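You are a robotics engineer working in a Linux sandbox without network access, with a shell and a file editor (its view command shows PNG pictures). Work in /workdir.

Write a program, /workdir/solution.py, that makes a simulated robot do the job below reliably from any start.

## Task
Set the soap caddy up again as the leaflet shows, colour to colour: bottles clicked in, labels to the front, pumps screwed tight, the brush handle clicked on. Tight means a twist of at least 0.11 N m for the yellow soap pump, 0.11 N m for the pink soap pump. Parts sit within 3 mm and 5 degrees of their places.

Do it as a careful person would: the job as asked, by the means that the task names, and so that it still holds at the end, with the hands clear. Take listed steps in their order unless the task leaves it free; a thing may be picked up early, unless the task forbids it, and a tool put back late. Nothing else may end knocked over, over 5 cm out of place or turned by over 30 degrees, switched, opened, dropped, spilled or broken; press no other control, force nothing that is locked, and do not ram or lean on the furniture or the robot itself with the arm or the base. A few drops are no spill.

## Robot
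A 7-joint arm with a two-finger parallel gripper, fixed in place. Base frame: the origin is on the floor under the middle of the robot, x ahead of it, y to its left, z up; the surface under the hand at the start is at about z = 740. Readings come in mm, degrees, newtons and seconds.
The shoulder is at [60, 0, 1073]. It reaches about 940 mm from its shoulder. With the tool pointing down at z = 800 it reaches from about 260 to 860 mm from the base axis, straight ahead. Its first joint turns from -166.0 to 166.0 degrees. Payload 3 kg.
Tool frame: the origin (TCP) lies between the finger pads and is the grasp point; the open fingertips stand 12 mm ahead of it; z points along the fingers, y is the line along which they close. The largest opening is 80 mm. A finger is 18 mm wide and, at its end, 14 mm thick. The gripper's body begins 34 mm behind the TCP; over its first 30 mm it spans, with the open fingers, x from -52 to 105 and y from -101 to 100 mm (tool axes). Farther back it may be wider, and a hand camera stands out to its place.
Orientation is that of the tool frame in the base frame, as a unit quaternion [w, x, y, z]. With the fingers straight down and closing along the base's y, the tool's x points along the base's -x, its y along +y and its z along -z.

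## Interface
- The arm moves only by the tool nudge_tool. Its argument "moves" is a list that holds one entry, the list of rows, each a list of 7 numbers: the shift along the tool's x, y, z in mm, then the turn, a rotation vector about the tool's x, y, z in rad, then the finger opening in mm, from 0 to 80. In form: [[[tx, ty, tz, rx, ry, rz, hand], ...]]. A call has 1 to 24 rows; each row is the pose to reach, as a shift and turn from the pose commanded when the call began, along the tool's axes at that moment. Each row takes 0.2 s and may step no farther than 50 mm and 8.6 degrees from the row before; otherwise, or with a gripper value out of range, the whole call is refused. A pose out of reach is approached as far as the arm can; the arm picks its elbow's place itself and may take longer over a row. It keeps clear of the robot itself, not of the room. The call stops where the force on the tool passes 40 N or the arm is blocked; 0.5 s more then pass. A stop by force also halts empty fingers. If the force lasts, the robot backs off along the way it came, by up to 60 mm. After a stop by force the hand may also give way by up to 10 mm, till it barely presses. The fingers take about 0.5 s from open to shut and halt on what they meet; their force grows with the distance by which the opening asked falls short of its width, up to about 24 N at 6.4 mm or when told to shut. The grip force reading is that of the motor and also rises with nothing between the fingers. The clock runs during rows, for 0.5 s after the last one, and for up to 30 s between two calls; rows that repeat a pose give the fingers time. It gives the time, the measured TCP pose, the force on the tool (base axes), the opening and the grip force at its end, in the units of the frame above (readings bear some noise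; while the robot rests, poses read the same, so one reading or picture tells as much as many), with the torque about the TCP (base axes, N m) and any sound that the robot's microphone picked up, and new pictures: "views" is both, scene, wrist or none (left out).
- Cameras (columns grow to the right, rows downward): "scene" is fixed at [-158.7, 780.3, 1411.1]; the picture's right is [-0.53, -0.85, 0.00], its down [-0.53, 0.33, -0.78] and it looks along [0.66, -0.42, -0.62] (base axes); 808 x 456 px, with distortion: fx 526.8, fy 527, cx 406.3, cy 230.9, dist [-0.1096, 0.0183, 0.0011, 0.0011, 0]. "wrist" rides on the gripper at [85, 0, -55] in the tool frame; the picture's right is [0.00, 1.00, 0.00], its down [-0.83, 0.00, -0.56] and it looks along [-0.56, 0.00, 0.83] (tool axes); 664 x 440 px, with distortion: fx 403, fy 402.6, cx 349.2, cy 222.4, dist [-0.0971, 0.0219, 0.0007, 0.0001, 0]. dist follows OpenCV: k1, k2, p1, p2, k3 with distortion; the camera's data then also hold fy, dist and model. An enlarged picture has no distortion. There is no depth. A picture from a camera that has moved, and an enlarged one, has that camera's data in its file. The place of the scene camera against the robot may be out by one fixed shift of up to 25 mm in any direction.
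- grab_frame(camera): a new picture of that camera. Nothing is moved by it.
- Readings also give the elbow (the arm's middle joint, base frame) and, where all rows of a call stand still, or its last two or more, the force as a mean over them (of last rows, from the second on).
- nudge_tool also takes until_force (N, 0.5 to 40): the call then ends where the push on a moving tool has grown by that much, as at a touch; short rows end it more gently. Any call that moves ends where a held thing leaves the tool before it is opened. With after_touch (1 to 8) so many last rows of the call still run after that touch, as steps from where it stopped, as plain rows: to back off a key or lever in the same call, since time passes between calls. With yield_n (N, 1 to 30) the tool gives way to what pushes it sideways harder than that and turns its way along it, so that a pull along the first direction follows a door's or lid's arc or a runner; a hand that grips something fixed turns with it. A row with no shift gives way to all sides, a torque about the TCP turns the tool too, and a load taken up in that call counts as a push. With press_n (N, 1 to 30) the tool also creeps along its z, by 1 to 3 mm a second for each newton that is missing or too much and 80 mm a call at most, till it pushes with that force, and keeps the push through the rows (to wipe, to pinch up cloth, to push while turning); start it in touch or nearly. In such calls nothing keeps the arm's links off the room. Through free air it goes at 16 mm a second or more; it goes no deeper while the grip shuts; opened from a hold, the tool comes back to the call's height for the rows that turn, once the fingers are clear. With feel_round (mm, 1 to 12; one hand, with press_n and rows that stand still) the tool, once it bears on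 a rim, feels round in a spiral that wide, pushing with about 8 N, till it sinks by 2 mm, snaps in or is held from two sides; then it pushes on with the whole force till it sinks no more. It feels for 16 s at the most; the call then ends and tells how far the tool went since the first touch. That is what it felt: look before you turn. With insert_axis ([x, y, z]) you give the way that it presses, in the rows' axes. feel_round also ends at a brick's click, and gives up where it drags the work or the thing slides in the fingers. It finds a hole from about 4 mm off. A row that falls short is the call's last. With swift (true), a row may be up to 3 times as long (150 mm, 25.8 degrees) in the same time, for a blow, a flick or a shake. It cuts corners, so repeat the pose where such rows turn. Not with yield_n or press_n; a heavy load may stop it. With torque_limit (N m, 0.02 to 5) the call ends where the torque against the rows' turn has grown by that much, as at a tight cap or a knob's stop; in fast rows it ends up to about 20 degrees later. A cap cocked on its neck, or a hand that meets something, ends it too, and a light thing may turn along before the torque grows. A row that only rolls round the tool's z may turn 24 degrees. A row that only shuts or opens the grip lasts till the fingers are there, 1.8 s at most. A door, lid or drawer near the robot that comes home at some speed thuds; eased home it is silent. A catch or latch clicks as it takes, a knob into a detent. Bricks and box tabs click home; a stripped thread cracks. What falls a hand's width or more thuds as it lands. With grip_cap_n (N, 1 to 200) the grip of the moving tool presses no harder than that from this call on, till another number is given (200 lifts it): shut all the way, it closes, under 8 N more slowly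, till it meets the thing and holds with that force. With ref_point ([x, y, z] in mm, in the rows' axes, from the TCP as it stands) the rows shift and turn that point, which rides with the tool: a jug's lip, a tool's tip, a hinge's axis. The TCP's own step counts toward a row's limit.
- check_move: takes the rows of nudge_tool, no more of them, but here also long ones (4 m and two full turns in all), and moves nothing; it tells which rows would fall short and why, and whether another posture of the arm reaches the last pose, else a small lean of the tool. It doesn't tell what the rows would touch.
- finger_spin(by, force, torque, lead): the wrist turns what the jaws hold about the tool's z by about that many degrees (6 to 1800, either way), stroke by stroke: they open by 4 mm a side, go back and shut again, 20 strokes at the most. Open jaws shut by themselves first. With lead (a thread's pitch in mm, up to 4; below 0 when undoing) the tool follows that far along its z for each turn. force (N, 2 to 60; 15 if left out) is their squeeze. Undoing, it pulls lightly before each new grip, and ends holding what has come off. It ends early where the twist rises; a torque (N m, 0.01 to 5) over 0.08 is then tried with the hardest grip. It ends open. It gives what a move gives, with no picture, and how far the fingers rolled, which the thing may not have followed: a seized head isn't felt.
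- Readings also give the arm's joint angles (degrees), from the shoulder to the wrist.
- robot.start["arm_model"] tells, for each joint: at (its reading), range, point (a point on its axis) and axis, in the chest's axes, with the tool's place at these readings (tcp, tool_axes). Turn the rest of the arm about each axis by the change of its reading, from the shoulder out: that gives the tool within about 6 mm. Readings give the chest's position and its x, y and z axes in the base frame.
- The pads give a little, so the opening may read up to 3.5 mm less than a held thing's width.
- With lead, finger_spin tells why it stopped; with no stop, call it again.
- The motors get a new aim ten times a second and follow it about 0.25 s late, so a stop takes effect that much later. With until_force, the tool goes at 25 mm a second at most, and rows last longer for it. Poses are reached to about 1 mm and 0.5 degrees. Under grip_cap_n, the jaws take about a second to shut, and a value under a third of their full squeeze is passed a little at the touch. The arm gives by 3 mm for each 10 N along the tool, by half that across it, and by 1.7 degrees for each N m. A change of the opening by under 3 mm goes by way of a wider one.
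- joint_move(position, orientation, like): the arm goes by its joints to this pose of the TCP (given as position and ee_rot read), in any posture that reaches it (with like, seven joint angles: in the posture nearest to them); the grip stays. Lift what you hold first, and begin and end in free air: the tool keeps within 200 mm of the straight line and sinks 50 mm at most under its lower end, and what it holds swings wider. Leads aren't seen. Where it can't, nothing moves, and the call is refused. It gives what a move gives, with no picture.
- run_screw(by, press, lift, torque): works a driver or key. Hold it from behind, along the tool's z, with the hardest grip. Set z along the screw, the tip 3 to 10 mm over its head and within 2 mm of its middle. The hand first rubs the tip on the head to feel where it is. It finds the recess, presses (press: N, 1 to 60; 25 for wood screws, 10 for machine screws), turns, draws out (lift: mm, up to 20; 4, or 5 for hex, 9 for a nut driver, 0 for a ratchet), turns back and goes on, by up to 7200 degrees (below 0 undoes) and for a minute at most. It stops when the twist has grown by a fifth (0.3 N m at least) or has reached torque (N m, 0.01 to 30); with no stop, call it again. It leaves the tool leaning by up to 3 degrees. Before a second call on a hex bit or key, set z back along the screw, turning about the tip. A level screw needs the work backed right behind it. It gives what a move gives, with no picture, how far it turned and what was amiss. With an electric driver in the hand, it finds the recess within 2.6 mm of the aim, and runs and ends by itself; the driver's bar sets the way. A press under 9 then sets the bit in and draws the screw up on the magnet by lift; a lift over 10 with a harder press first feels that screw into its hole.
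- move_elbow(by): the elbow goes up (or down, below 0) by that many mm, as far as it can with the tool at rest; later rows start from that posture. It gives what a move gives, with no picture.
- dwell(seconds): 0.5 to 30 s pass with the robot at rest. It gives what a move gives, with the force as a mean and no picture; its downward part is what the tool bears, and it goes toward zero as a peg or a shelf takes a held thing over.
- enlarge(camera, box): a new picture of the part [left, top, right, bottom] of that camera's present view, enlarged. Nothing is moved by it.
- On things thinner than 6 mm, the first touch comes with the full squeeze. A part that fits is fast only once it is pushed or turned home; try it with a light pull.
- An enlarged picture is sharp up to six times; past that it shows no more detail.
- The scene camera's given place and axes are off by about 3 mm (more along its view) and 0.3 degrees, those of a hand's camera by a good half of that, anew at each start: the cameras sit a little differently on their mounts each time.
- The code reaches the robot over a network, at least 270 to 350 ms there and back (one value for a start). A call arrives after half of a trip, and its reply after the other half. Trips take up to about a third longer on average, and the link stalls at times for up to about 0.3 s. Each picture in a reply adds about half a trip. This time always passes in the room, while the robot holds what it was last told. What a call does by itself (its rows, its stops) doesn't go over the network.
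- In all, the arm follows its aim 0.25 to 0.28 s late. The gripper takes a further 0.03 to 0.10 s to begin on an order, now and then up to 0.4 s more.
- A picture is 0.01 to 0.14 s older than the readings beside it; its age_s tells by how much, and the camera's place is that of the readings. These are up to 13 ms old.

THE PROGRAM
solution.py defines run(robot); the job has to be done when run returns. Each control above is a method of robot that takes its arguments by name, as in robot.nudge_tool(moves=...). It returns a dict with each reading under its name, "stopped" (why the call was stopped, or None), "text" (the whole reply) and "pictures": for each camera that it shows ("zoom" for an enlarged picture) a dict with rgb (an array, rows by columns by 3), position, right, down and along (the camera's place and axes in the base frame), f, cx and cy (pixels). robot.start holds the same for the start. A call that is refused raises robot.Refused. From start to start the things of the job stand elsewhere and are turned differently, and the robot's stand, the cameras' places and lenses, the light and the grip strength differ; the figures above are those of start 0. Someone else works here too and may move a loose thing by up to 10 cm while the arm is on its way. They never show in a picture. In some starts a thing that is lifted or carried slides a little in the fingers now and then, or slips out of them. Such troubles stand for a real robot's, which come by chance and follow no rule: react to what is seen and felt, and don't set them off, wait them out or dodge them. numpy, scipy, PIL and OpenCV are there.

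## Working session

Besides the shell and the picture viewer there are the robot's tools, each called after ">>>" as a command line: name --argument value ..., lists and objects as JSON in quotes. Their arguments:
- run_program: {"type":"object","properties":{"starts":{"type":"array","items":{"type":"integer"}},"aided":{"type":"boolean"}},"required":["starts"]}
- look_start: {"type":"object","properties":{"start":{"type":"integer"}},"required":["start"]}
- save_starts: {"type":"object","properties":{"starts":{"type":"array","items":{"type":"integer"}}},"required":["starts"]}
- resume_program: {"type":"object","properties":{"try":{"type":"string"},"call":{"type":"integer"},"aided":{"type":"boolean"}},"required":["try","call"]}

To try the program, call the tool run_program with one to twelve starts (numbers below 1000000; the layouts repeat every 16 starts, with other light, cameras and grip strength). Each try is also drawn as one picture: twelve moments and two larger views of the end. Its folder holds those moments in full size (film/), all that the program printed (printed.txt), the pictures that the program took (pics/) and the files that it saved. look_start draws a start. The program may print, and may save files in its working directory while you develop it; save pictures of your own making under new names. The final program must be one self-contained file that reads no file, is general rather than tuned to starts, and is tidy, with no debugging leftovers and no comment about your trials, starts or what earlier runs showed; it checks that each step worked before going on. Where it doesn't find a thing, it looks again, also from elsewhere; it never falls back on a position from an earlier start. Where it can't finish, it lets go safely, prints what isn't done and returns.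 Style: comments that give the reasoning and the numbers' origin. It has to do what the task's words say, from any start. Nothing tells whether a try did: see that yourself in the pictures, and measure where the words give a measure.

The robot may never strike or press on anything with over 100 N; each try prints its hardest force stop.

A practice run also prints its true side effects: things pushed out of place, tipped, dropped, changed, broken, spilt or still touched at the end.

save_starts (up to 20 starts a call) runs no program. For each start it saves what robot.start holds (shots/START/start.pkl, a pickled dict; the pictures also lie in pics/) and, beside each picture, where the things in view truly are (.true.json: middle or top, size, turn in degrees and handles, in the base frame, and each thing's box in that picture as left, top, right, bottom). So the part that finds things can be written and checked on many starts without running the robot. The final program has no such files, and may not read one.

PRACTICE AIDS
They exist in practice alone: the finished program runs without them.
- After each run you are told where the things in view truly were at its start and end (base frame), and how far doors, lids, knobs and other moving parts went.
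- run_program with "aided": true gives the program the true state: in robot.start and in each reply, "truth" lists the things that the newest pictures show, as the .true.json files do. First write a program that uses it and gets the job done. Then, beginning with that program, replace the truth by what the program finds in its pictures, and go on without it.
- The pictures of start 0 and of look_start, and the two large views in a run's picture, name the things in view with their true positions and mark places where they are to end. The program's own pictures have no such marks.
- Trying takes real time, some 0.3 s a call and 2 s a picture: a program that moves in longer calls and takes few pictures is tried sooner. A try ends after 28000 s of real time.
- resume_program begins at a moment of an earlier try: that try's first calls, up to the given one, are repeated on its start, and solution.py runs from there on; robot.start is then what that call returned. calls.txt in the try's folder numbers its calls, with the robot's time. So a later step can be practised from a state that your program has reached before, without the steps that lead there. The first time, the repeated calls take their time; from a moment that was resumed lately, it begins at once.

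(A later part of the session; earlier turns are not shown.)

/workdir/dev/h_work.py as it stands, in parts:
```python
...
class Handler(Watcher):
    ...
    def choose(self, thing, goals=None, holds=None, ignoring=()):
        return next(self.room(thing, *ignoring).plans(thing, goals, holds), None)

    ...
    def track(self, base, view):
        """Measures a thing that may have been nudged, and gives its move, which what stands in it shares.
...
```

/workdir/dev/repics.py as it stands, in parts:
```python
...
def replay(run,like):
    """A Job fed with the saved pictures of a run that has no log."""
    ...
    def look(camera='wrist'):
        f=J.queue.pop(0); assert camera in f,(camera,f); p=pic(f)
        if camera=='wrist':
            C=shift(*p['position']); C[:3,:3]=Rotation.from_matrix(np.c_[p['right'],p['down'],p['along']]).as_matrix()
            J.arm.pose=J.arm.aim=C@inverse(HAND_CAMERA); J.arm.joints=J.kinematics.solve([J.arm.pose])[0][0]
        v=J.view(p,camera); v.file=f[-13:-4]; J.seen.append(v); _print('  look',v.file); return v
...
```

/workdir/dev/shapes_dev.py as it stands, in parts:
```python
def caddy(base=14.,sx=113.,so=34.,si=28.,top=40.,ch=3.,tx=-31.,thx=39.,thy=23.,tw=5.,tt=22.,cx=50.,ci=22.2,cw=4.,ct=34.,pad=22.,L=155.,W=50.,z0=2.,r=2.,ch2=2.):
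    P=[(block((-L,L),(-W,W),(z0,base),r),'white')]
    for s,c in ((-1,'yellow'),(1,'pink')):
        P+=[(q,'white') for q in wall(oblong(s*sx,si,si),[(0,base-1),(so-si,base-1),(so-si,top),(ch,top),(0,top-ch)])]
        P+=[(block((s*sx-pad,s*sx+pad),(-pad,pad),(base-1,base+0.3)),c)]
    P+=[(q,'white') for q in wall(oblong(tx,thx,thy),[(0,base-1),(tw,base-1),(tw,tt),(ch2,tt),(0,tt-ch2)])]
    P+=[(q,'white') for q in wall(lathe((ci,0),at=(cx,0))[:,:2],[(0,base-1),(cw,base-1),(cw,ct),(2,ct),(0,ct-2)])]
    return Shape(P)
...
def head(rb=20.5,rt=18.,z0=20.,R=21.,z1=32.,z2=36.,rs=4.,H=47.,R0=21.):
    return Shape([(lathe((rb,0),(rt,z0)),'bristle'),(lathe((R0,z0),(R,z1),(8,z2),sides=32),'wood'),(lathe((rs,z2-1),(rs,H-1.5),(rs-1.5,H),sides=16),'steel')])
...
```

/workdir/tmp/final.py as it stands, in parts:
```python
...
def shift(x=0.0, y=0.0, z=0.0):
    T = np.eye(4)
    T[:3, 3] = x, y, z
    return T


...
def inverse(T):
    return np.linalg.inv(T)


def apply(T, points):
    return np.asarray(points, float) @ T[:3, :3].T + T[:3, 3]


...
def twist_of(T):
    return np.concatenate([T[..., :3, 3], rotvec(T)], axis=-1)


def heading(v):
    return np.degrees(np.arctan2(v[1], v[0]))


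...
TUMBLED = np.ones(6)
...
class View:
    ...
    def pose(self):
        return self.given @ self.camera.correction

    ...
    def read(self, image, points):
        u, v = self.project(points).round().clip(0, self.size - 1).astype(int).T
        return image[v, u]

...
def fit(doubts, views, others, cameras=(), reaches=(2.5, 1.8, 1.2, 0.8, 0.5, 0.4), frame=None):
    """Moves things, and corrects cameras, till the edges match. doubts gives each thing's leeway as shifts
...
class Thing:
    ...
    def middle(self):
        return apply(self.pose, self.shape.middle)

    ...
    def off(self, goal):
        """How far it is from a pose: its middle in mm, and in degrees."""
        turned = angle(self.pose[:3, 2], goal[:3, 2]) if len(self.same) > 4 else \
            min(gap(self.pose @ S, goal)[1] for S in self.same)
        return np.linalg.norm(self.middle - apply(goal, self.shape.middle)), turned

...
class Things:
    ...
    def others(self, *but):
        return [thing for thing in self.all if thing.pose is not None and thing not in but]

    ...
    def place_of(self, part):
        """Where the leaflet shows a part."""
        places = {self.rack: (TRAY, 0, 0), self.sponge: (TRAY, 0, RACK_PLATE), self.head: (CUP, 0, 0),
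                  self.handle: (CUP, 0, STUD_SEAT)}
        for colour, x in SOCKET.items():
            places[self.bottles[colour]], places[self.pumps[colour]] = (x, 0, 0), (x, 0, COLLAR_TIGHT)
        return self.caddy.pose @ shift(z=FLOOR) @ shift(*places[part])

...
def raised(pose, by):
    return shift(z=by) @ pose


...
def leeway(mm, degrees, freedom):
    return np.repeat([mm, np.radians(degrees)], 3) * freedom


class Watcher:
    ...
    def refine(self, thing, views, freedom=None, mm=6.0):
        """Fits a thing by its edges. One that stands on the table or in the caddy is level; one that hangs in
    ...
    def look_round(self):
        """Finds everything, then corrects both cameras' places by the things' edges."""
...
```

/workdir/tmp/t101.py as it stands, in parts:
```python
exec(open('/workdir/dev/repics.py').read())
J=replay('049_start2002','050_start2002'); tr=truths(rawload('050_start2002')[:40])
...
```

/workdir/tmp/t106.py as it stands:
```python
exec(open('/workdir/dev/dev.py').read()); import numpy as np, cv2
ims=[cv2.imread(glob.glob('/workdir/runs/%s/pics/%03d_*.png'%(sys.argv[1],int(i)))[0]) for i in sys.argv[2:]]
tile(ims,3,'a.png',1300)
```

```bash
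cd /workdir; cat dev/e_thing.py; cat dev/build.sh dev/final.sh dev/rec.py dev/replay.py dev/repics.py dev/note.py dev/devjob.py dev/inject.py
```

```text
# ---------------------------------------------------------------------------
# What is known of each thing, and the ways to hold it
# ---------------------------------------------------------------------------

# pose: the tool in the thing's frame; width: what the fingers should find; cost: 0 for the best way
Grasp = collections.namedtuple('Grasp', 'pose width cost')
ROUND = range(0, 360, 15)
LEANS = [0] + [side * lean for lean in (10, 20, 32, 45, 58, 70, 80, 90, 102, 115, 128) for side in (1, -1)]


def turns(count):
    return np.array([turn(Z, k * 360 / count) for k in range(count)])


def grasps(point, width, yaws, cost=0.0, leans=LEANS, backs=(0, 6), plumb=0.0):
    """The hand leans only about the line along which it closes, so that the pads lie flat; plumb is the lean
    at which it points straight down. It may stay a few mm back, to keep the fingertips off what lies below."""
    return [Grasp(shift(*point) @ turn(Z, yaw) @ turn(Y, plumb + lean) @ DOWN @ shift(z=-back), width,
                  cost + abs(lean) / 15 + (back / 4 if min(backs) == 0 else 0))
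            for yaw in yaws for lean in leans for back in backs]


class Thing:
    """colour is the one to search for; lookalikes are the turns that leave the outline much the same;
    same are those that change nothing; height is the level at which the origin stands at the start;
    depth is how much higher than in its place it stands if it meets the place's rim; waists are the
    (height, width, cost) of the places at which a round thing can be taken when it lies."""

    def __init__(self, name, pieces, colour, holds=(), lookalikes=1, same=1, height=TABLE, depth=12.0, spacing=3.0,
                 printed=False, waists=()):
        self.name, self.shape, self.colour, self.printed = name, Shape(pieces, spacing), colour, printed
        self.marks, self.holds, self.height, self.depth = Marks(self.shape), holds, height, depth
        self.lookalikes, self.same, self.waists = turns(lookalikes), turns(same), waists
        self.spouted = lookalikes > 4
        self.lever = 0.7 * self.shape.radius
        self.pose = None                       # None while it isn't known
        self.likely = []                       # poses to try first when looking for it
        self.views = []                        # those taken since it last moved
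        self.way_known = False                 # whether its lookalikes are told apart
        self.lifted = False                    # whether the hand has had it, so that it may be anywhere
        self.seated = False                    # set in by the hand, which felt it go home
        self.fast = False                      # clicked in, or screwed tight
        self.waits = 0                         # how often it has been set aside
        self.home = None                       # where the hand first took it from
        self.spoilt = []                       # grasps with which something has gone wrong

    @property
    def middle(self):
        return apply(self.pose, self.shape.middle)

    @property
    def tilt(self):
        return angle(self.pose[:3, 2], Z)

    @property
    def upright(self):
        return self.tilt < 8

    @property
    def seen_closely(self):
        return any(np.linalg.norm(view.pose[:3, 3] - self.middle) < 400 for view in self.views)

    def ways_to_hold(self):
        """Across a waist the hand closes along a level line, or nearly, where it has room beside the thing."""
        up = heading(self.pose[2, :3])
        return self.holds + [
            grasp for (z, width, cost), side, roll in itertools.product(self.waists, (1, -1), (0, 12, -12, 24, -24))
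            for grasp in grasps((0, 0, z), width, [up + 90 - 90 * side + roll], cost + abs(roll) / 12,
                                range(-60, 61, 15), (0, 4, 8), side * self.tilt) if self.tilt > 30]

    def covers(self, point, margin=0):
        """Whether a point is over its foot."""
        return self.pose is not None and \
            (np.abs(apply(inverse(self.pose), point)[:2]) < self.shape.corners.max(0)[:2] + margin).all()

    def off(self, goal):
        """How far it is from a pose: its middle in mm, and in degrees."""
        turned = angle(self.pose[:3, 2], goal[:3, 2]) if len(self.same) > 4 else \
            min(gap(self.pose @ S, goal)[1] for S in self.same)
        return np.linalg.norm(self.middle - apply(goal, self.shape.middle)), turned

    def near(self, goal, mm, degrees):
        return self.pose is not None and (np.array(self.off(goal)) < (mm, degrees)).all()

    def forget(self):
        if self.pose is not None:
            self.likely = [self.pose] + self.likely[:2]
        self.pose, self.views, self.way_known = None, [], False


class Things:
    def __init__(self):
        across, along = (0, 180), (90, 270)
        self.leaflet = Thing('leaflet', leaflet_pieces(), GREY, spacing=8, printed=True)
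        self.caddy = Thing('caddy', caddy_pieces(), GREY, lookalikes=2)
        self.stand = Thing('drying stand', stand_pieces(), WOOD, same=2, holds=[
            grasp for x in (0, -14, 14, -28, 28) for grasp in grasps((x, 0, 77), 50, across, abs(x) / 7)])
        # The rack is held across its two top bars, or at need by the legs of one hoop or across its plate.
        self.rack = Thing('rack', rack_pieces(), GREY, same=2, depth=8, spacing=2, holds=(
            [grasp for x in (0, -12, 12, -23, 23) for grasp in grasps((x, 0, 41), 44, across, abs(x) / 12)]
            + grasps((0, -17, 26), 64, along, 5) + grasps((0, 17, 26), 64, along, 5)
            + grasps((0, 0, 2), 44, across, 5, plumb=180)))
        # Fingertips 43 mm over the sponge's foot stay above the rack's bars.
        self.sponge = Thing('sponge', sponge_pieces(), PURPLE, lookalikes=2, holds=(
            grasps((0, 0, 55), 27, across, backs=(0, 2)) + grasps((0, 0, 44), 27, across, 2)
            + grasps((0, 0, 42), 74, along, 3) + grasps((-22, 0, 44), 27, across, 4)
            + grasps((22, 0, 44), 27, across, 4)))
        # The cup's rim comes 20 mm up the brush head, and the pads take the wood above it.
        self.head = Thing('brush head', head_pieces(), WOOD, same=24, waists=[(25, 42, 2)], holds=(
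            grasps((0, 0, 33), 42, ROUND, backs=(0, 3)) + grasps((0, 0, 25), 42, ROUND, 2)))
        # With the handle taken 92 mm up, the fingertips stay 6 mm over the stand's shelf.
        self.handle = Thing('brush handle', handle_pieces(), WOOD, same=24, height=TABLE + 8, holds=(
            grasps((0, 0, 92), 25, ROUND, backs=(0,)) + grasps((0, 0, 97), 25, ROUND, 1.5, backs=(0,))),
            waists=((106, 25, 2), (97, 25, 1), (80, 24, 0), (60, 23, 0), (40, 22, 1), (20, 21, 2), (8, 19, 3)))
        self.bottles, self.pumps = {}, {}
        for colour, word in ((YELLOW, 'yellow'), (PINK, 'pink')):
            self.bottles[colour] = Thing(word + ' bottle', bottle_pieces(colour), colour, lookalikes=4, holds=(
                grasps((0, 0, 83), 54, across + along) + grasps((0, 0, 72), 54, across + along, 1, backs=(0, 8, 14))
                + [grasp for z, side in itertools.product((47, 22), (90, -90))
                   for grasp in grasps((0, 0, z), 54, across + along, 6, range(-45, 46, 15), (4, 14), side)]))
            # At 17 mm up the collar the pump's head stays 3 mm clear of the hand's body. A pump that lies with
            # its spout up can only be taken by its head.
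            self.pumps[colour] = Thing(word + ' pump', pump_pieces(colour), colour, lookalikes=90, spacing=2,
                                       height=TABLE + SHELF, depth=5, holds=(
                grasps((0, 0, 17), 34, ROUND, backs=(0,)) + grasps((0, 0, 11), 34, ROUND, 1, backs=(0, 5))
                + grasps((0, 0, 41), 23, ROUND, 5, backs=(0, 4, 8))),
                waists=((9, 34, 0), (41, 23, 3), (-20, 6, 4), (-42, 6, 5), (-62, 6, 6)))
        # Large and plainly coloured things come first: what they account for can't mislead the later ones.
        self.all = [self.leaflet, self.caddy, *self.bottles.values(), self.sponge, self.stand, *self.pumps.values(),
                    self.handle, self.head, self.rack]
        self.parts = [thing for thing in self.all if thing not in (self.leaflet, self.caddy, self.stand)]

    def others(self, *but):
        return [thing for thing in self.all if thing.pose is not None and thing not in but]

    def loose(self, *but):
        """The parts that haven't been set in."""
        return [thing for thing in self.others(*but) if thing in self.parts and not thing.seated]

    def riders(self, base):
        """What stands or hangs in a thing."""
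        return [thing for thing in self.others(base) if base.upright and base.covers(thing.middle)
                and thing.pose[2, 3] > base.pose[2, 3] + 2]

    def hangs(self, thing):
        """A pump or the handle may hang in any of the stand's holes."""
        if self.stand.pose is None or thing.height == TABLE:
            return []
        return [self.stand.pose @ shift(x, 0, thing.height - TABLE) for x in STAND_HOLES]

    def place_of(self, part):
        """Where the leaflet shows a part."""
        places = {self.rack: (TRAY, 0, 0), self.sponge: (TRAY, 0, RACK_PLATE), self.head: (CUP, 0, 0),
                  self.handle: (CUP, 0, STUD_SEAT)}
        for colour, x in SOCKET.items():
            places[self.bottles[colour]], places[self.pumps[colour]] = (x, 0, 0), (x, 0, COLLAR_TIGHT)
        return self.caddy.pose @ shift(z=FLOOR) @ shift(*places[part])

    def askew(self, part):
        """The rack may come to stand with one edge on the tray's rim, or with both."""
        if part is not self.rack:
            return []
        place, half = self.place_of(part), part.shape.corners.max(0)
        return [place @ shift(*(4 * way + high * Z)) @ turn(np.cross(way, Z), np.degrees(slope / abs(half @ way)))
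                for way in (X, -X, Y, -Y) for high, slope in ((part.depth / 2, part.depth / 2), (part.depth, 0))]

    def in_place(self, part):
        """Within the task's 3 mm and 5 degrees. A catch or a thread leaves a part less play than that; so what
        pictures show beyond it, up to half as much again, is their error."""
        return self.caddy.pose is not None and part.near(self.place_of(part), *((4.5, 7.5) if part.fast else (3, 5)))
cd /workdir/dev; cat a_geom.py b_things.py c_arm.py d_vision.py e_thing.py f_plan.py g_job.py h_work.py note.py rec.py > ../solution.py; python -m pyflakes ../solution.py 2>/dev/null; python -c "compile(open('../solution.py').read(),'s','exec')"
cd /workdir/dev; cat head.txt a_geom.py b_things.py c_arm.py d_vision.py e_thing.py f_plan.py g_job.py h_work.py | grep -v '^ *note(' > ../tmp/final.py
python - <<'P'
s=open('/workdir/tmp/final.py').read(); compile(s,'s','exec')
for i,l in enumerate(s.split('\n'),1):
    if len(l)>120: print('long',i,len(l),l.strip()[:60])
P
python - <<'P'
import ast,re,collections
s=open('/workdir/tmp/final.py').read(); t=ast.parse(s)
words=collections.Counter(re.findall(r'\w+',re.sub(r'"""[\s\S]*?"""|#.*','',s)))
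defs=set()
for n in ast.walk(t):
    if isinstance(n,(ast.FunctionDef,ast.ClassDef)): defs.add(n.name)
    if isinstance(n,ast.Attribute) and isinstance(n.ctx,ast.Store): defs.add(n.attr)
    if isinstance(n,ast.Name) and isinstance(n.ctx,ast.Store): defs.add(n.id)
    if isinstance(n,ast.alias): defs.add(n.name)
print('once:',[d for d in defs if words[d]<2])
for f in ast.walk(t):
    if isinstance(f,ast.FunctionDef):
        st={n.id for n in ast.walk(f) if isinstance(n,ast.Name) and isinstance(n.ctx,ast.Store)}|{a.arg for a in f.args.args}
        ld={n.id for n in ast.walk(f) if isinstance(n,ast.Name) and isinstance(n.ctx,ast.Load)}
        if st-ld-{'_','self'}: print('unused in',f.name,st-ld)
lo={n.attr for n in ast.walk(t) if isinstance(n,ast.Attribute) and isinstance(n.ctx,ast.Load)}
print('attrs never read',{n.attr for n in ast.walk(t) if isinstance(n,ast.Attribute) and isinstance(n.ctx,ast.Store)}-lo)
print(len(s.split('\n')),'lines')
P


# ---- dev only: record all calls and replies
import pickle as _pk, time as _tm, traceback as _tb, copy as _cp
class _Rec:
    def __init__(s, r): s._r=r; s.states={}; s.start=r.start; s.Refused=r.Refused; s.log=[('start',{},s._pack(r.start))]
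    def _pack(s, rep):
        rep=dict(rep)
        if rep.get('pictures'): rep['pictures']={k:dict(p,rgb=cv2.imencode('.png',p['rgb'])[1].tobytes()) for k,p in rep['pictures'].items()}
        return rep
    def __getattr__(s, n):
        f=getattr(s._r,n)
        def g(**kw):
            if _JOBS: s.states[len(s.log)]=_state(_JOBS[-1])
            try: rep=f(**kw)
            except s.Refused as e:
                s.log.append((n,kw,{'refused':str(e)})); print('REFUSED',n,e); raise
            s.log.append((n,kw,s._pack(rep))); return rep
        return g
_JOBS=[]; _init=Job.__init__
def _job_init(self,robot): _init(self,robot); _JOBS.append(self)
Job.__init__=_job_init
def _state(J): return dict(things={t.name:(t.pose,t.way_known,t.fast) for t in J.things.all},cams={k:c.correction for k,c in J.cameras.items()},held=J.held and J.held.name,in_hand=J.in_hand,grasp=J.grasp and tuple(J.grasp),sought=J.sought and J.sought.name)
_run=run
def run(robot):
    global _NOTES_AT
    r=_Rec(robot); _NOTES_AT=lambda:len(r.log)-1; t=_tm.process_time()
    try: _run(r)
    except BaseException: _tb.print_exc(file=__import__('sys').stdout)
    finally:
        open('notes.txt','w').write('\n'.join(_NOTES)+'\n'); _pk.dump(r.log,open('log.pkl','wb')); _pk.dump(r.states,open('states.pkl','wb')); print('calls',len(r.log)-1,'cpu %.0f'%(_tm.process_time()-t))
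import sys,pickle,cv2,numpy as np
run=sys.argv[1]; d='/workdir/runs/%s/'%run
log=pickle.load(open(d+'log.pkl','rb')); g={}
exec(open(d+'solution.py').read().split('# ---- dev only')[0],g)
def unpack(rep):
    rep=dict(rep)
    if rep.get('pictures'): rep['pictures']={k:dict(p,rgb=cv2.imdecode(np.frombuffer(p['rgb'],np.uint8),1)) for k,p in rep['pictures'].items()}
    return rep
states={}
def _state(J): return dict(things={t.name:(t.pose,t.way_known,t.fast) for t in J.things.all},cams={k:c.correction for k,c in J.cameras.items()},held=J.held and J.held.name,in_hand=J.in_hand,grasp=J.grasp and tuple(J.grasp),sought=J.sought and J.sought.name)
class R:
    class Refused(Exception): pass
    start=unpack(log[0][2]); i=0
    def __getattr__(s,n):
        def f(**kw):
            s.i+=1; states[s.i]=_state(J); assert log[s.i][0]==n,(s.i,n,log[s.i][0])
            if 'refused' in log[s.i][2]: raise s.Refused(log[s.i][2]['refused'])
            return unpack(log[s.i][2])
        return f
r=R(); J=g['Job'](r); g['print']=lambda *a,**k:None
try: J.work()
except BaseException as e: print('ended',repr(e))
print(run,r.i,len(log)); pickle.dump(states,open(d+'states.pkl','wb'))
exec(open('/workdir/dev/dev.py').read()); boot(globals())
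def replay(run,like):
    """A Job fed with the saved pictures of a run that has no log."""
    files=sorted(glob.glob('/workdir/runs/%s/pics/*.png'%run))
    def pic(f):
        p=json.load(open(f[:-4]+'.json')); p['rgb']=cv2.imread(f)[...,::-1].copy(); return p
    start=dict(unpack(rawload(like)[0][2])); start['pictures']={f.split('_')[-1][:-4]:pic(f) for f in files[:2]}
    J=Job(Stub(start)); J.queue=files[2:]; J.seen=[]
    def look(camera='wrist'):
        f=J.queue.pop(0); assert camera in f,(camera,f); p=pic(f)
        if camera=='wrist':
            C=shift(*p['position']); C[:3,:3]=Rotation.from_matrix(np.c_[p['right'],p['down'],p['along']]).as_matrix()
            J.arm.pose=J.arm.aim=C@inverse(HAND_CAMERA); J.arm.joints=J.kinematics.solve([J.arm.pose])[0][0]
        v=J.view(p,camera); v.file=f[-13:-4]; J.seen.append(v); _print('  look',v.file); return v
    J.look=look; J.travel=lambda *a,**k:None; J.by={t.name:t for t in J.things.all}
    return J


def note(*a):
    _NOTES.append(' '.join(('%.2f' % x if isinstance(x, (float, np.floating)) else str(np.round(x, 2).tolist()) if isinstance(x, (np.ndarray, tuple)) else str(x)) for x in a))
    _NOTES[-1]='[%d] '%_NOTES_AT()+_NOTES[-1]
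    if _ECHO: _print(_NOTES[-1])
_NOTES=[]; _ECHO=False; _NOTES_AT=lambda:0; _print=print
def print(*a,**k):
    if _ECHO: return _print(*a,**k)
    if 'file' not in k: note('PRINT',*a)
    if not _ECHO: _print(*a,**k)


_NAMES={'soap caddy':'caddy','sponge rack':'rack','scouring sponge':'sponge','dish soap bottle':'yellow bottle','hand soap bottle':'pink bottle','yellow soap pump':'yellow pump','pink soap pump':'pink pump'}
def aided_job(robot):
    J=Job(robot); tr={_NAMES.get(t['name'],t['name']):t for t in robot.start['truth']}
    for th in J.things.all[1:]:
        if th.name in tr:
            q=tr[th.name]; R=turn(Z,q['yaw']); m=np.array([0,-10,-11]) if 'pump' in th.name else th.shape.middle
            th.pose=shift(*(q['centre']-apply(R,m)))@R; th.pose[2,3]=th.height; th.way_known=True
    J.table=TableTop([J.first_view]); J.place_scene_camera(J.first_view); return J
def true(robot,name):
    return [(t['centre'],t['yaw'],t['tilt']) for t in robot.grab_frame(camera='scene')['truth'] if _NAMES.get(t['name'],t['name'])==name]


# ---- dev only: let things fall on purpose, to practise the recovery
_FALL=set(_WHICH); _rng=np.random.default_rng(); _travel=Watcher.travel
def _falling(self,goal,floor=ABOVE_ALL):
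    if not (self.held and self.held.name in _FALL): return _travel(self,goal,floor)
    _FALL.discard(self.held.name); arm=self.arm; reach=arm.reach
    def cut(pose,turning=0,step=35):
        if np.linalg.norm((pose-arm.aim)[:2,3])<30: return reach(pose,turning=turning,step=step)
        s=_rng.uniform(*((0.2,0.5) if 'early' in _WHICH else (0.15,0.95))); reach(between(arm.aim,pose,[s],turning)[0],turning=turning*s,step=step)
        arm.grip(min(80,arm.width+12)); arm.grip(0.0); raise Trouble('LET FALL at %.2f'%s)
    arm.reach=cut
    try: _travel(self,goal,floor)
    finally: del arm.reach
Watcher.travel=_falling
_ASKEW={n[1:] for n in _WHICH if n[0]=='~'}; _seat=Handler.seat
def _askew(self,goal,click):
    if not (self.held.name in _ASKEW and self.things.caddy.covers(goal[:3,3])): return _seat(self,goal,click)
    _ASKEW.discard(self.held.name); arm=self.arm; a=_rng.uniform(0,2*np.pi); d=_rng.uniform(3,6)
    T=shift(d*np.cos(a),d*np.sin(a)); arm.creep(T@arm.aim); arm.creep(T@goal@inverse(self.in_hand),step=2); print('ASKEW',self.held.name,round(d,1)); return True
Handler.seat=_askew
_SLID={n[1:] for n in _WHICH if n[0]=='/'}; _close=Handler.close_on; _lih=Handler.look_in_hand
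def _slid(self,thing,grasp):
    if self.held is thing and thing.name in _SLID:
        _SLID.discard(thing.name); arm=self.arm; a=_rng.uniform(-12,12); d=_rng.uniform(3,8); x=_rng.uniform(-3,3); pose=arm.pose
        arm.reach(arm.pose@shift(x,0,-d)@turn(Y,a),step=4); _close(self,thing,grasp); print('SLID',thing.name,round(a),round(d),round(x))
        thing.pose=arm.pose@inverse(pose)@thing.pose; return
    _close(self,thing,grasp)
Handler.close_on=_slid
def _lih2(self,again=False):
    if not again and '/scene' in _WHICH: self.look('scene')
    return _lih(self,again)
Handler.look_in_hand=_lih2
```

```bash
cd /workdir; python tmp/t106.py 057_start2045 206 212 216 221 224 228 232 236 240; cat dev/dev.py | head -95
```

```text
import glob,pickle,time,json,sys,os
def src(*names): return ''.join(open('/workdir/dev/%s.py'%n).read() for n in names)
def unpack(rep):
    rep=dict(rep)
    if rep.get('pictures'): rep['pictures']={k:dict(p,rgb=cv2.imdecode(np.frombuffer(p['rgb'],np.uint8),1)) for k,p in rep['pictures'].items()}
    return rep
def load(pat): return [(n,k,unpack(r)) for n,k,r in pickle.load(open(sorted(glob.glob('/workdir/runs/%s/log.pkl'%pat))[-1],'rb'))]
PAL=[(170,170,170),(30,100,190),(140,210,220),(0,230,255),(180,105,255),(200,0,130),(60,0,50),(140,80,30),(0,0,0)]
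def rgb(v): return (np.exp(v.light)-20).clip(0,255).astype('uint8')[...,::-1].copy()
def draw(v,things,scale=1,reach=0.8):
    im=cv2.resize(rgb(v),None,fx=scale,fy=scale)
    for t in things:
        e=Edges(t,v,[o for o in things if o is not t],reach)
        for (a,b),s,o,px in zip((v.project(e.points)+.5)*scale-.5,e.strength,e.off,e.pixel):
            cv2.circle(im,(int(round(a*8)),int(round(b*8))),6,(0,255,0) if s>0.1 and abs(o)<max(.8,px) else (0,0,255),-1,cv2.LINE_AA,3)
    return im
def tile(ims,cols,name,maxw=2000):
    h=max(i.shape[0] for i in ims); w=max(i.shape[1] for i in ims)
    ims=[np.pad(i,((0,h-i.shape[0]),(0,w-i.shape[1]),(0,0))) for i in ims]
    while len(ims)%cols: ims.append(np.zeros_like(ims[0]))
    m=np.vstack([np.hstack(ims[r:r+cols]) for r in range(0,len(ims),cols)])
    if m.shape[1]>maxw: m=cv2.resize(m,None,fx=maxw/m.shape[1],fy=maxw/m.shape[1],interpolation=cv2.INTER_AREA)
    cv2.imwrite('/workdir/tmp/'+name,m)
NAMES={'soap caddy':'caddy','sponge rack':'rack','scouring sponge':'sponge','dish soap bottle':'yellow bottle','hand soap bottle':'pink bottle','yellow soap pump':'yellow pump','pink soap pump':'pink pump'}
def truths(log):
    out={}
    for n,k,r in log:
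        for t in r.get('truth') or []: out[NAMES.get(t['name'],t['name'])]=t
    return out
def err(t,tr):
    if t.pose is None: return 'NONE'
    if t.name not in tr: return '(no truth) %s %.0f'%(t.middle.round(),heading(t.pose[:3,0]))
    q=tr[t.name]; m=t.middle
    if 'pump' in t.name: m=apply(t.pose,[0,-10,-11])
    dy=wrap((heading(t.pose[:3,0])-q['yaw'])*len(t.same))/len(t.same) if len(t.same)<9 else 0
    return 'd %s yaw %.1f tilt %.0f/%d'%((m-q['centre']).round(1),dy,angle(t.pose[:3,2],Z),q['tilt'])
ALL=('a_geom','b_things','c_arm','d_vision','e_thing','f_plan','g_job','h_work','note')
def boot(g):
    for n in ALL: exec(compile(src(n),'/workdir/dev/%s.py'%n,'exec'),g)
    g['_ECHO']=True; np.set_printoptions(precision=2, suppress=True, linewidth=170)
class Stub:
    class Refused(Exception): pass
    def __init__(s,start): s.start=start
def rawload(pat): return pickle.load(open(sorted(glob.glob('/workdir/runs/%s/log.pkl'%pat))[-1],'rb'))
def show(log,a,b,thing=None):
    for i in range(a,b+1):
        n,k,r=log[i][:3]; s='%d %s'%(i,n[:5])
        if n=='nudge_tool':
            m=np.array(k['moves'][0]); s+=' %dx%s g%.0f %s'%(len(m),np.r_[m[-1,:3],np.degrees(m[-1,3:6])].round(1).tolist(),m[-1,6],{a[:6]:b for a,b in k.items() if a!='moves'} or '')
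        if 'position' in r and n!='grab_frame':
            T=reading_pose(r); s+=' t%.1f p%s y%.1f f%s tq%.2f w%.1f'%(r['t'],r['position'],yaw_and_tilt(T)[0],r.get('mean force',r['force']),r['wrist_torque'][2],r['grip_width'])
        if r.get('stopped'): s+=' STOP '+r['stopped'][:70]
        s+=''.join(' H:'+h for h in re.findall(r'heard: ([^\n;]*)',r.get('text','')))
        if n=='grab_frame':
            s+=' '+k['camera']
            for t in r.get('truth') or []:
                if thing and NAMES.get(t['name'],t['name'])==thing: s+=' true %s yaw %s tilt %s inhand %s'%(t['centre'],t['yaw'],t['tilt'],apply(inverse(reading_pose(r)),t['centre']).round(1) if 'position' in r else '')
        _print(s.replace(', ',','))
def tt(log,a,b,*names):
    for i in range(a,min(b+1,len(log))):
        r=log[i][2]; q=[(NAMES.get(t['name'],t['name']),t['centre'],t['yaw'],t['tilt']) for t in r.get('truth') or [] if NAMES.get(t['name'],t['name']) in names]
        if q: _print(i,log[i][1].get('camera',''),str(q).replace('.0','').replace(', ',','))
_CACHE={}
def at(run,i,after=0):
    """The job as it was just before call i+after, with the arm as at call i; and the view if call i is a picture."""
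    if run not in _CACHE:
        _CACHE.clear(); log=rawload(run); J=Job(Stub(unpack(log[0][2]))); vs=[]
        for n,k,r in log[:26]:
            if 'position' in r: J.arm.note(r)
            if n=='grab_frame' and len(vs)<5: vs.append(J.view(unpack(r)['pictures']['wrist'],'wrist'))
        J.table=TableTop(vs); _CACHE[run]=log,pickle.load(open('/workdir/runs/%s/states.pkl'%run,'rb')),J
    log,states,J=_CACHE[run]; s=states[i+after]; by={t.name:t for t in J.things.all}
    for n,(p,w,f) in s['things'].items(): by[n].pose,by[n].way_known,by[n].fast,by[n].views=p,w,f,[]
    for k,c in s['cams'].items(): J.cameras[k].correction=c
    J.held=by.get(s['held']); J.in_hand=s['in_hand']; J.grasp=s['grasp'] and Grasp(*s['grasp']); J.sought=by.get(s['sought']); J.by=by; J.log=log
    J.arm.note(next(r for n,k,r in log[i::-1] if 'position' in r)); J.arm.aim=J.arm.pose
    if J.held: J.held.pose=J.arm.pose@J.in_hand
    J.tr=truths(log[max(0,i-60):i+1])
    n,k,r=log[i]
    return J,(J.view(unpack(r)['pictures'][k['camera']],k['camera']) if n=='grab_frame' else None)
def zoom(v,point,things=(),mm=70,px=330):
    c=v.project(point); h=mm*v.f/np.linalg.norm(v.pose[:3,3]-point); s=px/2/h; M=np.array([[s,0,px/2-c[0]*s],[0,s,px/2-c[1]*s]])
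    im=cv2.warpAffine(rgb(v),M,(px,px),flags=cv2.INTER_CUBIC)
    for t in things:
        e=Edges(t,v,[o for o in things if o is not t],0.8)
        for p,st,o,pix in zip(v.project(e.points),e.strength,e.off,e.pixel): cv2.circle(im,tuple((M@np.r_[p,1]).round().astype(int).tolist()),1,(0,255,0) if st>0.1 and abs(o)<max(.8,pix) else (0,0,255),-1)
    return im
def classes(v): return np.array(PAL,np.uint8)[v.colours]
_at=at
def at(run,i,after=0):
    J,v=_at(run,i,after)
    if int(run[:3])<=33 and J.things.leaflet.pose is not None: J.things.leaflet.pose=J.things.leaflet.pose@shift(y=95)
    return J,v
```

View /workdir/tmp/a.png

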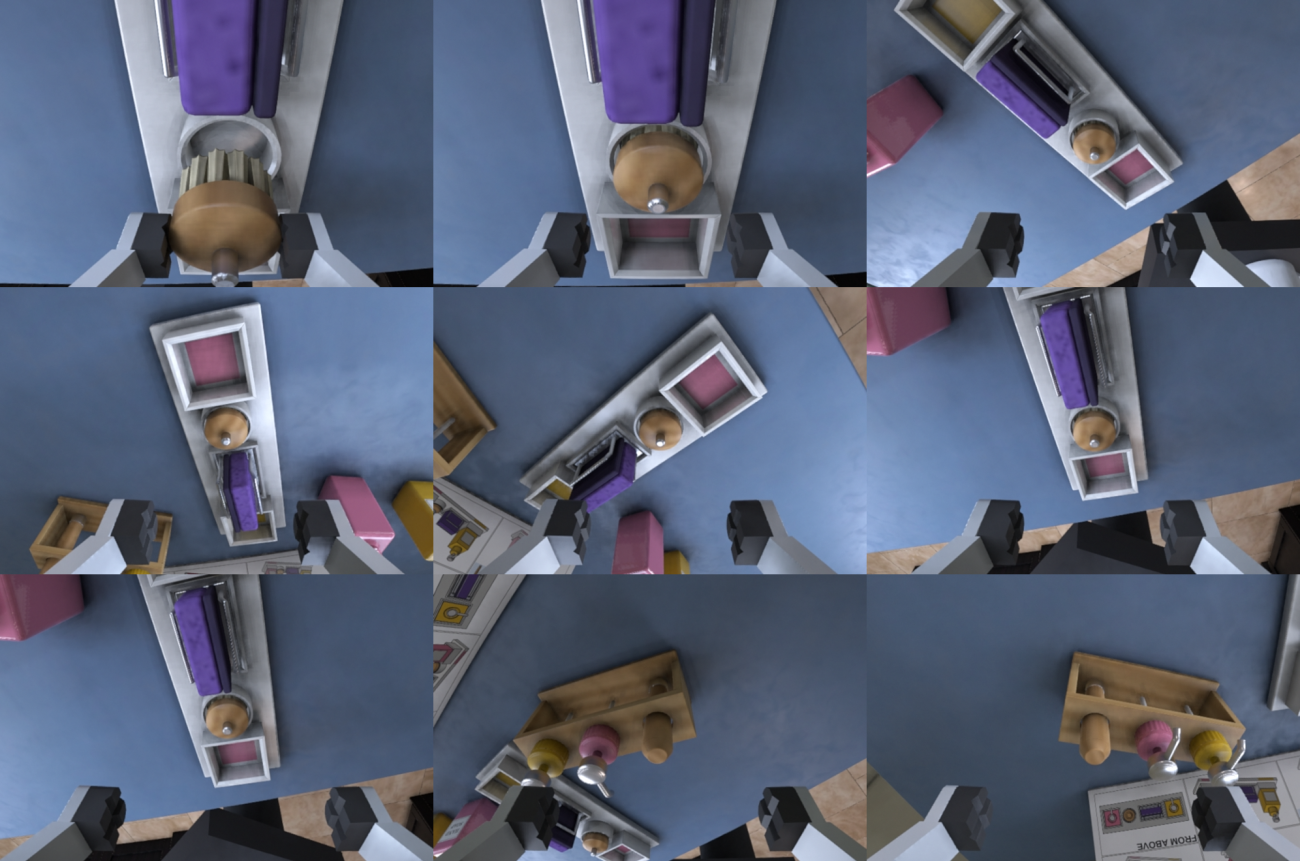

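```bash
cd /workdir; ls -la runs/*/log.pkl | tail -30; cat dev/f_plan.py; grep -l repics tmp/*.py | tail -3
```

```text
-rw-r--r-- 1 agent agent 38578444 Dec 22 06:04 runs/048_start225/log.pkl
-rw-r--r-- 1 agent agent 38822917 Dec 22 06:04 runs/048_start227/log.pkl
-rw-r--r-- 1 agent agent 35733196 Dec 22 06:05 runs/048_start230/log.pkl
-rw-r--r-- 1 agent agent 36641165 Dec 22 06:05 runs/048_start232/log.pkl
-rw-r--r-- 1 agent agent 38335839 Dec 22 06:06 runs/048_start233/log.pkl
-rw-r--r-- 1 agent agent 35886466 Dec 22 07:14 runs/050_start2002/log.pkl
-rw-r--r-- 1 agent agent 38212846 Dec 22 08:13 runs/052_start2013/log.pkl
-rw-r--r-- 1 agent agent 36645775 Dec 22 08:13 runs/052_start2021/log.pkl
-rw-r--r-- 1 agent agent 39307824 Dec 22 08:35 runs/053_start234/log.pkl
-rw-r--r-- 1 agent agent 35129321 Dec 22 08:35 runs/053_start239/log.pkl
-rw-r--r-- 1 agent agent 40680584 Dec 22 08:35 runs/053_start241/log.pkl
-rw-r--r-- 1 agent agent 37928618 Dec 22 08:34 runs/053_start242/log.pkl
-rw-r--r-- 1 agent agent 38826491 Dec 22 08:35 runs/053_start243/log.pkl
-rw-r--r-- 1 agent agent 37964935 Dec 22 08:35 runs/053_start245/log.pkl
-rw-r--r-- 1 agent agent 36997907 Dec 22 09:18 runs/054_start248/log.pkl
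-rw-r--r-- 1 agent agent 38233953 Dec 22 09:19 runs/054_start249/log.pkl
-rw-r--r-- 1 agent agent 35526328 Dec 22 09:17 runs/054_start254/log.pkl
-rw-r--r-- 1 agent agent 35374003 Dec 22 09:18 runs/054_start255/log.pkl
-rw-r--r-- 1 agent agent 39692884 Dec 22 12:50 runs/055_start252/log.pkl
-rw-r--r-- 1 agent agent 38087042 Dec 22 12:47 runs/055_start258/log.pkl
-rw-r--r-- 1 agent agent 64536127 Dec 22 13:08 runs/055_start259/log.pkl
-rw-r--r-- 1 agent agent 39381712 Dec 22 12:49 runs/055_start260/log.pkl
-rw-r--r-- 1 agent agent 38012760 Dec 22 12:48 runs/055_start261/log.pkl
-rw-r--r-- 1 agent agent 47453843 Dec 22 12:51 runs/055_start262/log.pkl
-rw-r--r-- 1 agent agent 54623816 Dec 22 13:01 runs/055_start263/log.pkl
-rw-r--r-- 1 agent agent 38579050 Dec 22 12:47 runs/055_start264/log.pkl
-rw-r--r-- 1 agent agent 60228326 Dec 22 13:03 runs/055_start265/log.pkl
-rw-r--r-- 1 agent agent 37495574 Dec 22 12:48 runs/055_start266/log.pkl
-rw-r--r-- 1 agent agent 41937415 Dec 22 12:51 runs/055_start267/log.pkl
-rw-r--r-- 1 agent agent 47794666 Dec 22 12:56 runs/055_start268/log.pkl


# ---------------------------------------------------------------------------
# Planning: ways to hold and to go that are in reach and keep clear
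# ---------------------------------------------------------------------------

FAR = 25.0                                     # clearances are told up to this
ABOVE_ALL = TABLE + 190                        # the tallest thing, a loose pump on its bottle, ends 168 mm up
CAMERA_ELEVATION = 55.8                        # of the hand's camera while the tool points down
HAND_CAMERA = shift(85, 0, -55) @ turn(Y, CAMERA_ELEVATION - 90) @ turn(Z, 90)

Plan = collections.namedtuple('Plan', 'grasp goal cost')


def spread(width):
    """The opening with which to come and go: 6 mm to spare on each side."""
    return min(OPEN, width + 12.0)


def lowest(solid, pose):
    return (solid.corners @ pose[2, :3]).min() + pose[2, 3]


def raised(pose, by):
    return shift(z=by) @ pose


def resting(solid, pose, spot):
    """The pose, shifted till the solid rests on a spot."""
    return shift(*spot) @ shift(*-apply(pose, solid.middle)[:2], -lowest(solid, pose)) @ pose


def above_all(pose):
    """The pose, raised till the whole hand is above everything."""
    return raised(pose, max(0, ABOVE_ALL - lowest(hand(OPEN), pose)))


def eye_pose(target, azimuth, elevation, distance):
    """The tool's pose from which its camera looks at a point."""
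    pose = tool_pose((0, 0, 0), azimuth, (0, np.radians(elevation - CAMERA_ELEVATION)))
    camera = pose @ HAND_CAMERA
    return shift(*(target - distance * camera[:3, 2] - camera[:3, 3])) @ pose


def way_out(thing, grasp):
    """How far the open hand goes back along its fingers till they are clear of the thing."""
    points = apply(inverse(grasp.pose), thing.shape.cloud)
    return max(30.0, 12 + 10 - points[np.abs(points[:, 0]) < 20, 2].min())


class Room:
    """The obstacles: the table, some things, and the scene camera, which stands near the arm."""

    def __init__(self, things, kinematics, camera):
        self.kinematics, self.camera = kinematics, camera
        self.clouds = [(thing.middle, thing.shape.radius, apply(thing.pose, thing.shape.cloud).astype(np.float32))
                       for thing in things]
        self.high = np.vstack([camera] + [cloud[cloud[:, 2] > TABLE + 60][::6] for _, _, cloud in self.clouds])

    def clearance(self, solid, poses):
        """The least distance of a solid from the obstacles over some poses."""
        least, low, high = FAR, solid.corners.min(0), solid.corners.max(0)
        for pose in poses:
            least = min(least, lowest(solid, pose) - TABLE)
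            back, centre = inverse(pose).astype(np.float32), apply(pose, solid.middle)
            for middle, radius, cloud in self.clouds:
                if least > 0 and np.linalg.norm(middle - centre) < radius + solid.radius + least:
                    points = cloud @ back[:3, :3].T + back[:3, 3]
                    points = points[((points > low - least) & (points < high + least)).all(1)]
                    least = min(least, solid.distance(points).min(initial=FAR))
            if least <= 0:
                break
        return least

    def space(self, spots, level):
        """How far each spot is, seen from above, from all that rises over a level."""
        points = np.vstack([self.camera] + [cloud[cloud[:, 2] > level][::10] for _, _, cloud in self.clouds])
        return np.array([np.linalg.norm(points[:, :2] - spot[:2], axis=1).min() for spot in spots])

    def arm_clear(self, postures):
        for q in postures:
            for a, b, radius in self.kinematics.links(q):
                along = ((self.high - a) @ (b - a) / ((b - a) @ (b - a))).clip(0, 1)
                distance = np.linalg.norm(self.high - a - along[:, None] * (b - a), axis=1) - radius
                if distance.min() < 10 or distance[0] < 70 or min(a[2], b[2]) < TABLE + radius + 10:
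                    return False
        return True

    def headroom(self, thing, pose, margin=9.0):
        """How far above a pose the thing is clear of all that stands round it."""
        for by in np.arange(160.0, 0, -4):
            if self.clearance(thing.shape, [raised(pose, by)]) < margin:
                return by + 4
        return 12.0

    def visit(self, tool, grasp, back, least):
        """The cost of the hand's coming to a pose and leaving it, with and without the thing."""
        open_hand, out = hand(spread(grasp.width)), tool @ shift(z=-back)
        rise = np.arange(0, max(1, ABOVE_ALL - lowest(open_hand, out)), 30)
        clear = self.clearance(open_hand, [tool, tool @ shift(z=-back / 2)] + [raised(out, by) for by in rise])
        if clear >= least:
            clear = min(clear, self.clearance(hand(grasp.width), [raised(tool, by) for by in (15, 40, 75)]))
        return np.inf if clear < least else 4 * max(0, 1 - clear / 12) ** 2

    def reach(self, tools, back=45):
        """The cost of each pose to the arm, which also has to be able to draw back from it and to rise."""
        tools = np.asarray(tools)
        q, spare = self.kinematics.solve(tools)
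        if back:
            for poses in (shift(z=80) @ tools, [above_all(tool) for tool in tools @ shift(z=-back)]):
                spare = np.minimum(spare, self.kinematics.solve(poses, q, rounds=12)[1])
        lean = np.degrees(np.arccos(-tools[:, 2, 2].clip(-1, 1)))
        return np.where((spare > 5) & (lean < 85), np.maximum(0, 20 - spare) / 6 + (lean / 45) ** 2, np.inf), q

    def plans(self, thing, goals=None, holds=None):
        """Ways to take a thing and, if goals are given, to set it down at one of them; the best first."""
        holds = [g for g in holds or thing.ways_to_hold() if (thing.pose @ g.pose)[2, 2] < -0.4
                 and lowest(hand(spread(g.width)), thing.pose @ g.pose) > TABLE + 2]
        rising = [raised(thing.pose, by) for by in range(20, 120, 4)]
        if not holds or thing.tilt > 45 and self.clearance(thing.shape, rising) < -1.5:
            return                             # what has fallen under the stand's shelf would lift the stand
        reach, postures = self.reach([thing.pose @ g.pose for g in holds])
        # Costs are only worked out for what is first in the queue, and put it back by as much.
        queue = [(g.cost + r + 1.5 * sum(max(gap(g.pose, other.pose)) < 16 for other in thing.spoilt), k, None, False)
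                 for k, (g, r) in enumerate(zip(holds, reach)) if r < np.inf]
        heapq.heapify(queue)
        count, visits = itertools.count(), {}
        while queue:
            cost, k, place, checked = heapq.heappop(queue)
            grasp = holds[k]
            if checked:
                yield Plan(grasp, place and goals[place[1]], cost)
            elif place is None:
                own = thing.shape.cloud
                if hand(grasp.width + 7).distance(apply(inverse(grasp.pose), own)).min() < 2.5:
                    continue
                cost += self.visit(thing.pose @ grasp.pose, grasp, way_out(thing, grasp), 2.0)
                if cost == np.inf or not self.arm_clear([postures[k]]):
                    continue
                if goals is None:
                    heapq.heappush(queue, (cost, k, (), True))
                    continue
                for j, (r, q) in enumerate(zip(*self.reach(np.asarray(goals) @ grasp.pose))):
                    if r < np.inf:
                        rolled = abs(q[6] - postures[k][6]) / 400
                        heapq.heappush(queue, (cost + r + rolled, k, (next(count), j, q), False))
            else:
                tool = goals[place[1]] @ grasp.pose
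                key = (*tool[:3].round(1).ravel(), grasp.width)
                if key not in visits:
                    visits[key] = self.visit(tool, grasp, way_out(thing, grasp), 0.5) \
                        if self.arm_clear([place[2]]) else np.inf
                if visits[key] < np.inf:
                    heapq.heappush(queue, (cost + visits[key], k, place, True))

    def routes(self, start, q, goal, solids, floor):
        """Ways up, across and down, each leg as (pose, degrees turned); the lowest and shortest first.
        solids ride with the tool, and cross with their lowest points above the floor. Far out the arm doesn't
        reach high, so at need the way across slopes, and the way up draws in."""
        least = [pose[2, 3] + max(0, *(floor - lowest(solid, pose @ at) for solid, at in solids))
                 for pose in (start, goal)]
        inward = unit((self.kinematics.shoulder - (start + goal)[:3, 3] / 2) * [1, 1, 0])
        short = wrap(yaw_and_tilt(goal)[0] - yaw_and_tilt(start)[0])
        turnings = short, short - np.copysign(360, short)
        for (levels, drawn_in), rise, aside, turning in itertools.product(
                (([max(least)] * 2, 0), (least, 0), (least, 70)), (0, 25, 50, 85, 130, 200), (0, 90, -90), turnings):
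            up, over = (raised(pose, level + rise - pose[2, 3]) for pose, level in zip((start, goal), levels))
            up = shift(*(drawn_in * inward)) @ up
            legs = [(up, 0), (over, turning), (goal, 0)]
            if aside:                          # all the turning is done at a place nearer in or farther out
                via = (up + over)[:3, 3] / 2 + aside * inward
                before, after = (shift(*(via - pose[:3, 3])) @ pose for pose in (up, over))
                legs[1:2] = [(before, 0), (after, turning), (over, 0)]
            paths = [sampled(a, *leg) for a, leg in zip([start] + [pose for pose, _ in legs], legs)]
            crossing = sum(paths[0 if drawn_in else 1:-1], [])
            if all(self.clearance(solid, [pose @ at for pose in crossing]) >= 10 for solid, at in solids) \
                    and all(self.clearance(solid, [pose @ at for pose in paths[-1]]) >= 1 for solid, at in solids):
                postures = self.kinematics.follow(q, sum(paths, []))
                if postures is not None and self.arm_clear(postures[::2]):
                    yield legs, sum(paths, [])
tmp/t103.py
tmp/t104.py
tmp/t105.py
```

```bash
cd /workdir; cat > tmp/t110.py <<'E'
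exec(open('/workdir/dev/repics.py').read())
J=replay('057_start2045','052_start2013'); T=J.things
J.look_round()
for t in T.all: _print(t.name, None if t.pose is None else (t.middle.round(1), round(heading(t.pose[:3,0]),1)))
_print(twist_of(J.cameras['wrist'].correction)*[1,1,1,57,57,57])
for t in (T.rack,T.sponge,T.head): t.pose=T.place_of(t); t.seated=True; t.way_known=True; t.lifted=True
def get(n):
    J.queue=glob.glob('/workdir/runs/057_start2045/pics/%03d_*.png'%n); return J.look()
c0=T.caddy.pose
J.arm.width=42
v=get(206); T.head.pose=raised(T.head.pose,32); J.track(T.caddy,v); T.head.pose=T.place_of(T.head); c1=T.caddy.pose
J.arm.width=54
vs=[get(n) for n in (212,216,221,224,228)]
for name,c in (('survey',c0),('tracked',c1),('refit',None)):
    if c is None: J.refine(T.caddy,vs[1:])
    else: T.caddy.pose=c
    for k in (3,4,5):
        T.head.pose=T.place_of(T.head); fit({T.head:leeway(1.5,2,TUMBLED)},vs[1:k],T.others(T.head))
        _print(name,T.caddy.pose[:2,3],k,T.head.middle,T.head.off(T.place_of(T.head)),apply(inverse(T.place_of(T.head)),T.head.middle)-T.head.shape.middle)
for dx in (0,1,2,3,3.5,4):
    T.head.pose=T.place_of(T.head)@shift(dx); p=J.choose(T.head,T.place_of(T.head)@T.head.same); _print(dx,p and (p.cost,p.grasp.pose[:3,3]))
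E
python tmp/t110.py 2>&1 | grep -v look
```

```text
leaflet (array([761.9, 514.5, 871.6]), np.float64(-45.5))
caddy (array([447.6, 353.4, 761. ]), np.float64(-139.0))
yellow bottle (array([390.8, 626.3, 796. ]), np.float64(-63.9))
pink bottle (array([438.7, 518.8, 796. ]), np.float64(114.4))
sponge (array([428.9, 132. , 768. ]), np.float64(-71.6))
drying stand (array([662.3, 269.4, 781. ]), np.float64(-72.0))
yellow pump (array([635. , 318.8, 813.1]), np.float64(-72.6))
pink pump (array([651.7, 266.5, 813.4]), np.float64(-71.5))
brush handle (array([678. , 217.2, 807.9]), np.float64(-71.6))
brush head (array([120.4, 438.4, 763.5]), np.float64(47.9))
rack (array([ 59.8, 545.7, 762.1]), np.float64(-114.5))
[ 1.05  1.2   1.97 -0.22 -0.01 -0.01]
[0] track caddy [0.96, 3.19] 0.02
survey [447.72 353.31] 3 [409.19 321.83 775.16] (np.float64(2.806712896061583), np.float64(0.7516834364248317)) [-0.28 -1.52 -2.34]
survey [447.72 353.31] 4 [408.99 321.71 774.78] (np.float64(3.1350722776194666), np.float64(0.453814424974928)) [-0.04 -1.56 -2.72]
survey [447.72 353.31] 5 [408.91 321.79 774.82] (np.float64(3.1677889737561116), np.float64(0.06874969380263528)) [-0.04 -1.68 -2.68]
tracked [448.68 356.49] 3 [411.08 322.38 777.85] (np.float64(1.3517555577215152), np.float64(1.151105784356214)) [0.75 1.06 0.35]
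tracked [448.68 356.49] 4 [409.36 322.05 774.96] (np.float64(3.4083827858480253), np.float64(1.250500184954558)) [ 2.27  0.18 -2.54]
tracked [448.68 356.49] 5 [409.44 322.23 774.81] (np.float64(3.410743409160598), np.float64(1.4017702222666792)) [ 2.1   0.1  -2.69]
refit [447.28 354.78] 3 [409.26 321.95 774.98] (np.float64(2.536633479973891), np.float64(1.2665601248595708)) [ 0.23 -0.08 -2.52]
refit [447.28 354.78] 4 [408.94 321.73 774.9 ] (np.float64(2.676359603018267), np.float64(0.19408627664251354)) [ 0.62 -0.13 -2.6 ]
refit [447.28 354.78] 5 [408.94 321.86 774.81] (np.float64(2.7564459522073803), np.float64(0.13247759710380277)) [ 0.54 -0.22 -2.69]
0 (np.float64(4.305555105209353), array([-0.,  0., 36.]))
1 (np.float64(4.305564183862819), array([-0.,  0., 36.]))
2 (np.float64(4.305573300085873), array([-0.,  0., 36.]))
3 (np.float64(4.3055824541370225), array([-0.,  0., 36.]))
3.5 (np.float64(4.305587045429151), array([-0.,  0., 36.]))
4 (np.float64(4.305591646275638), array([-0.,  0., 36.]))
```

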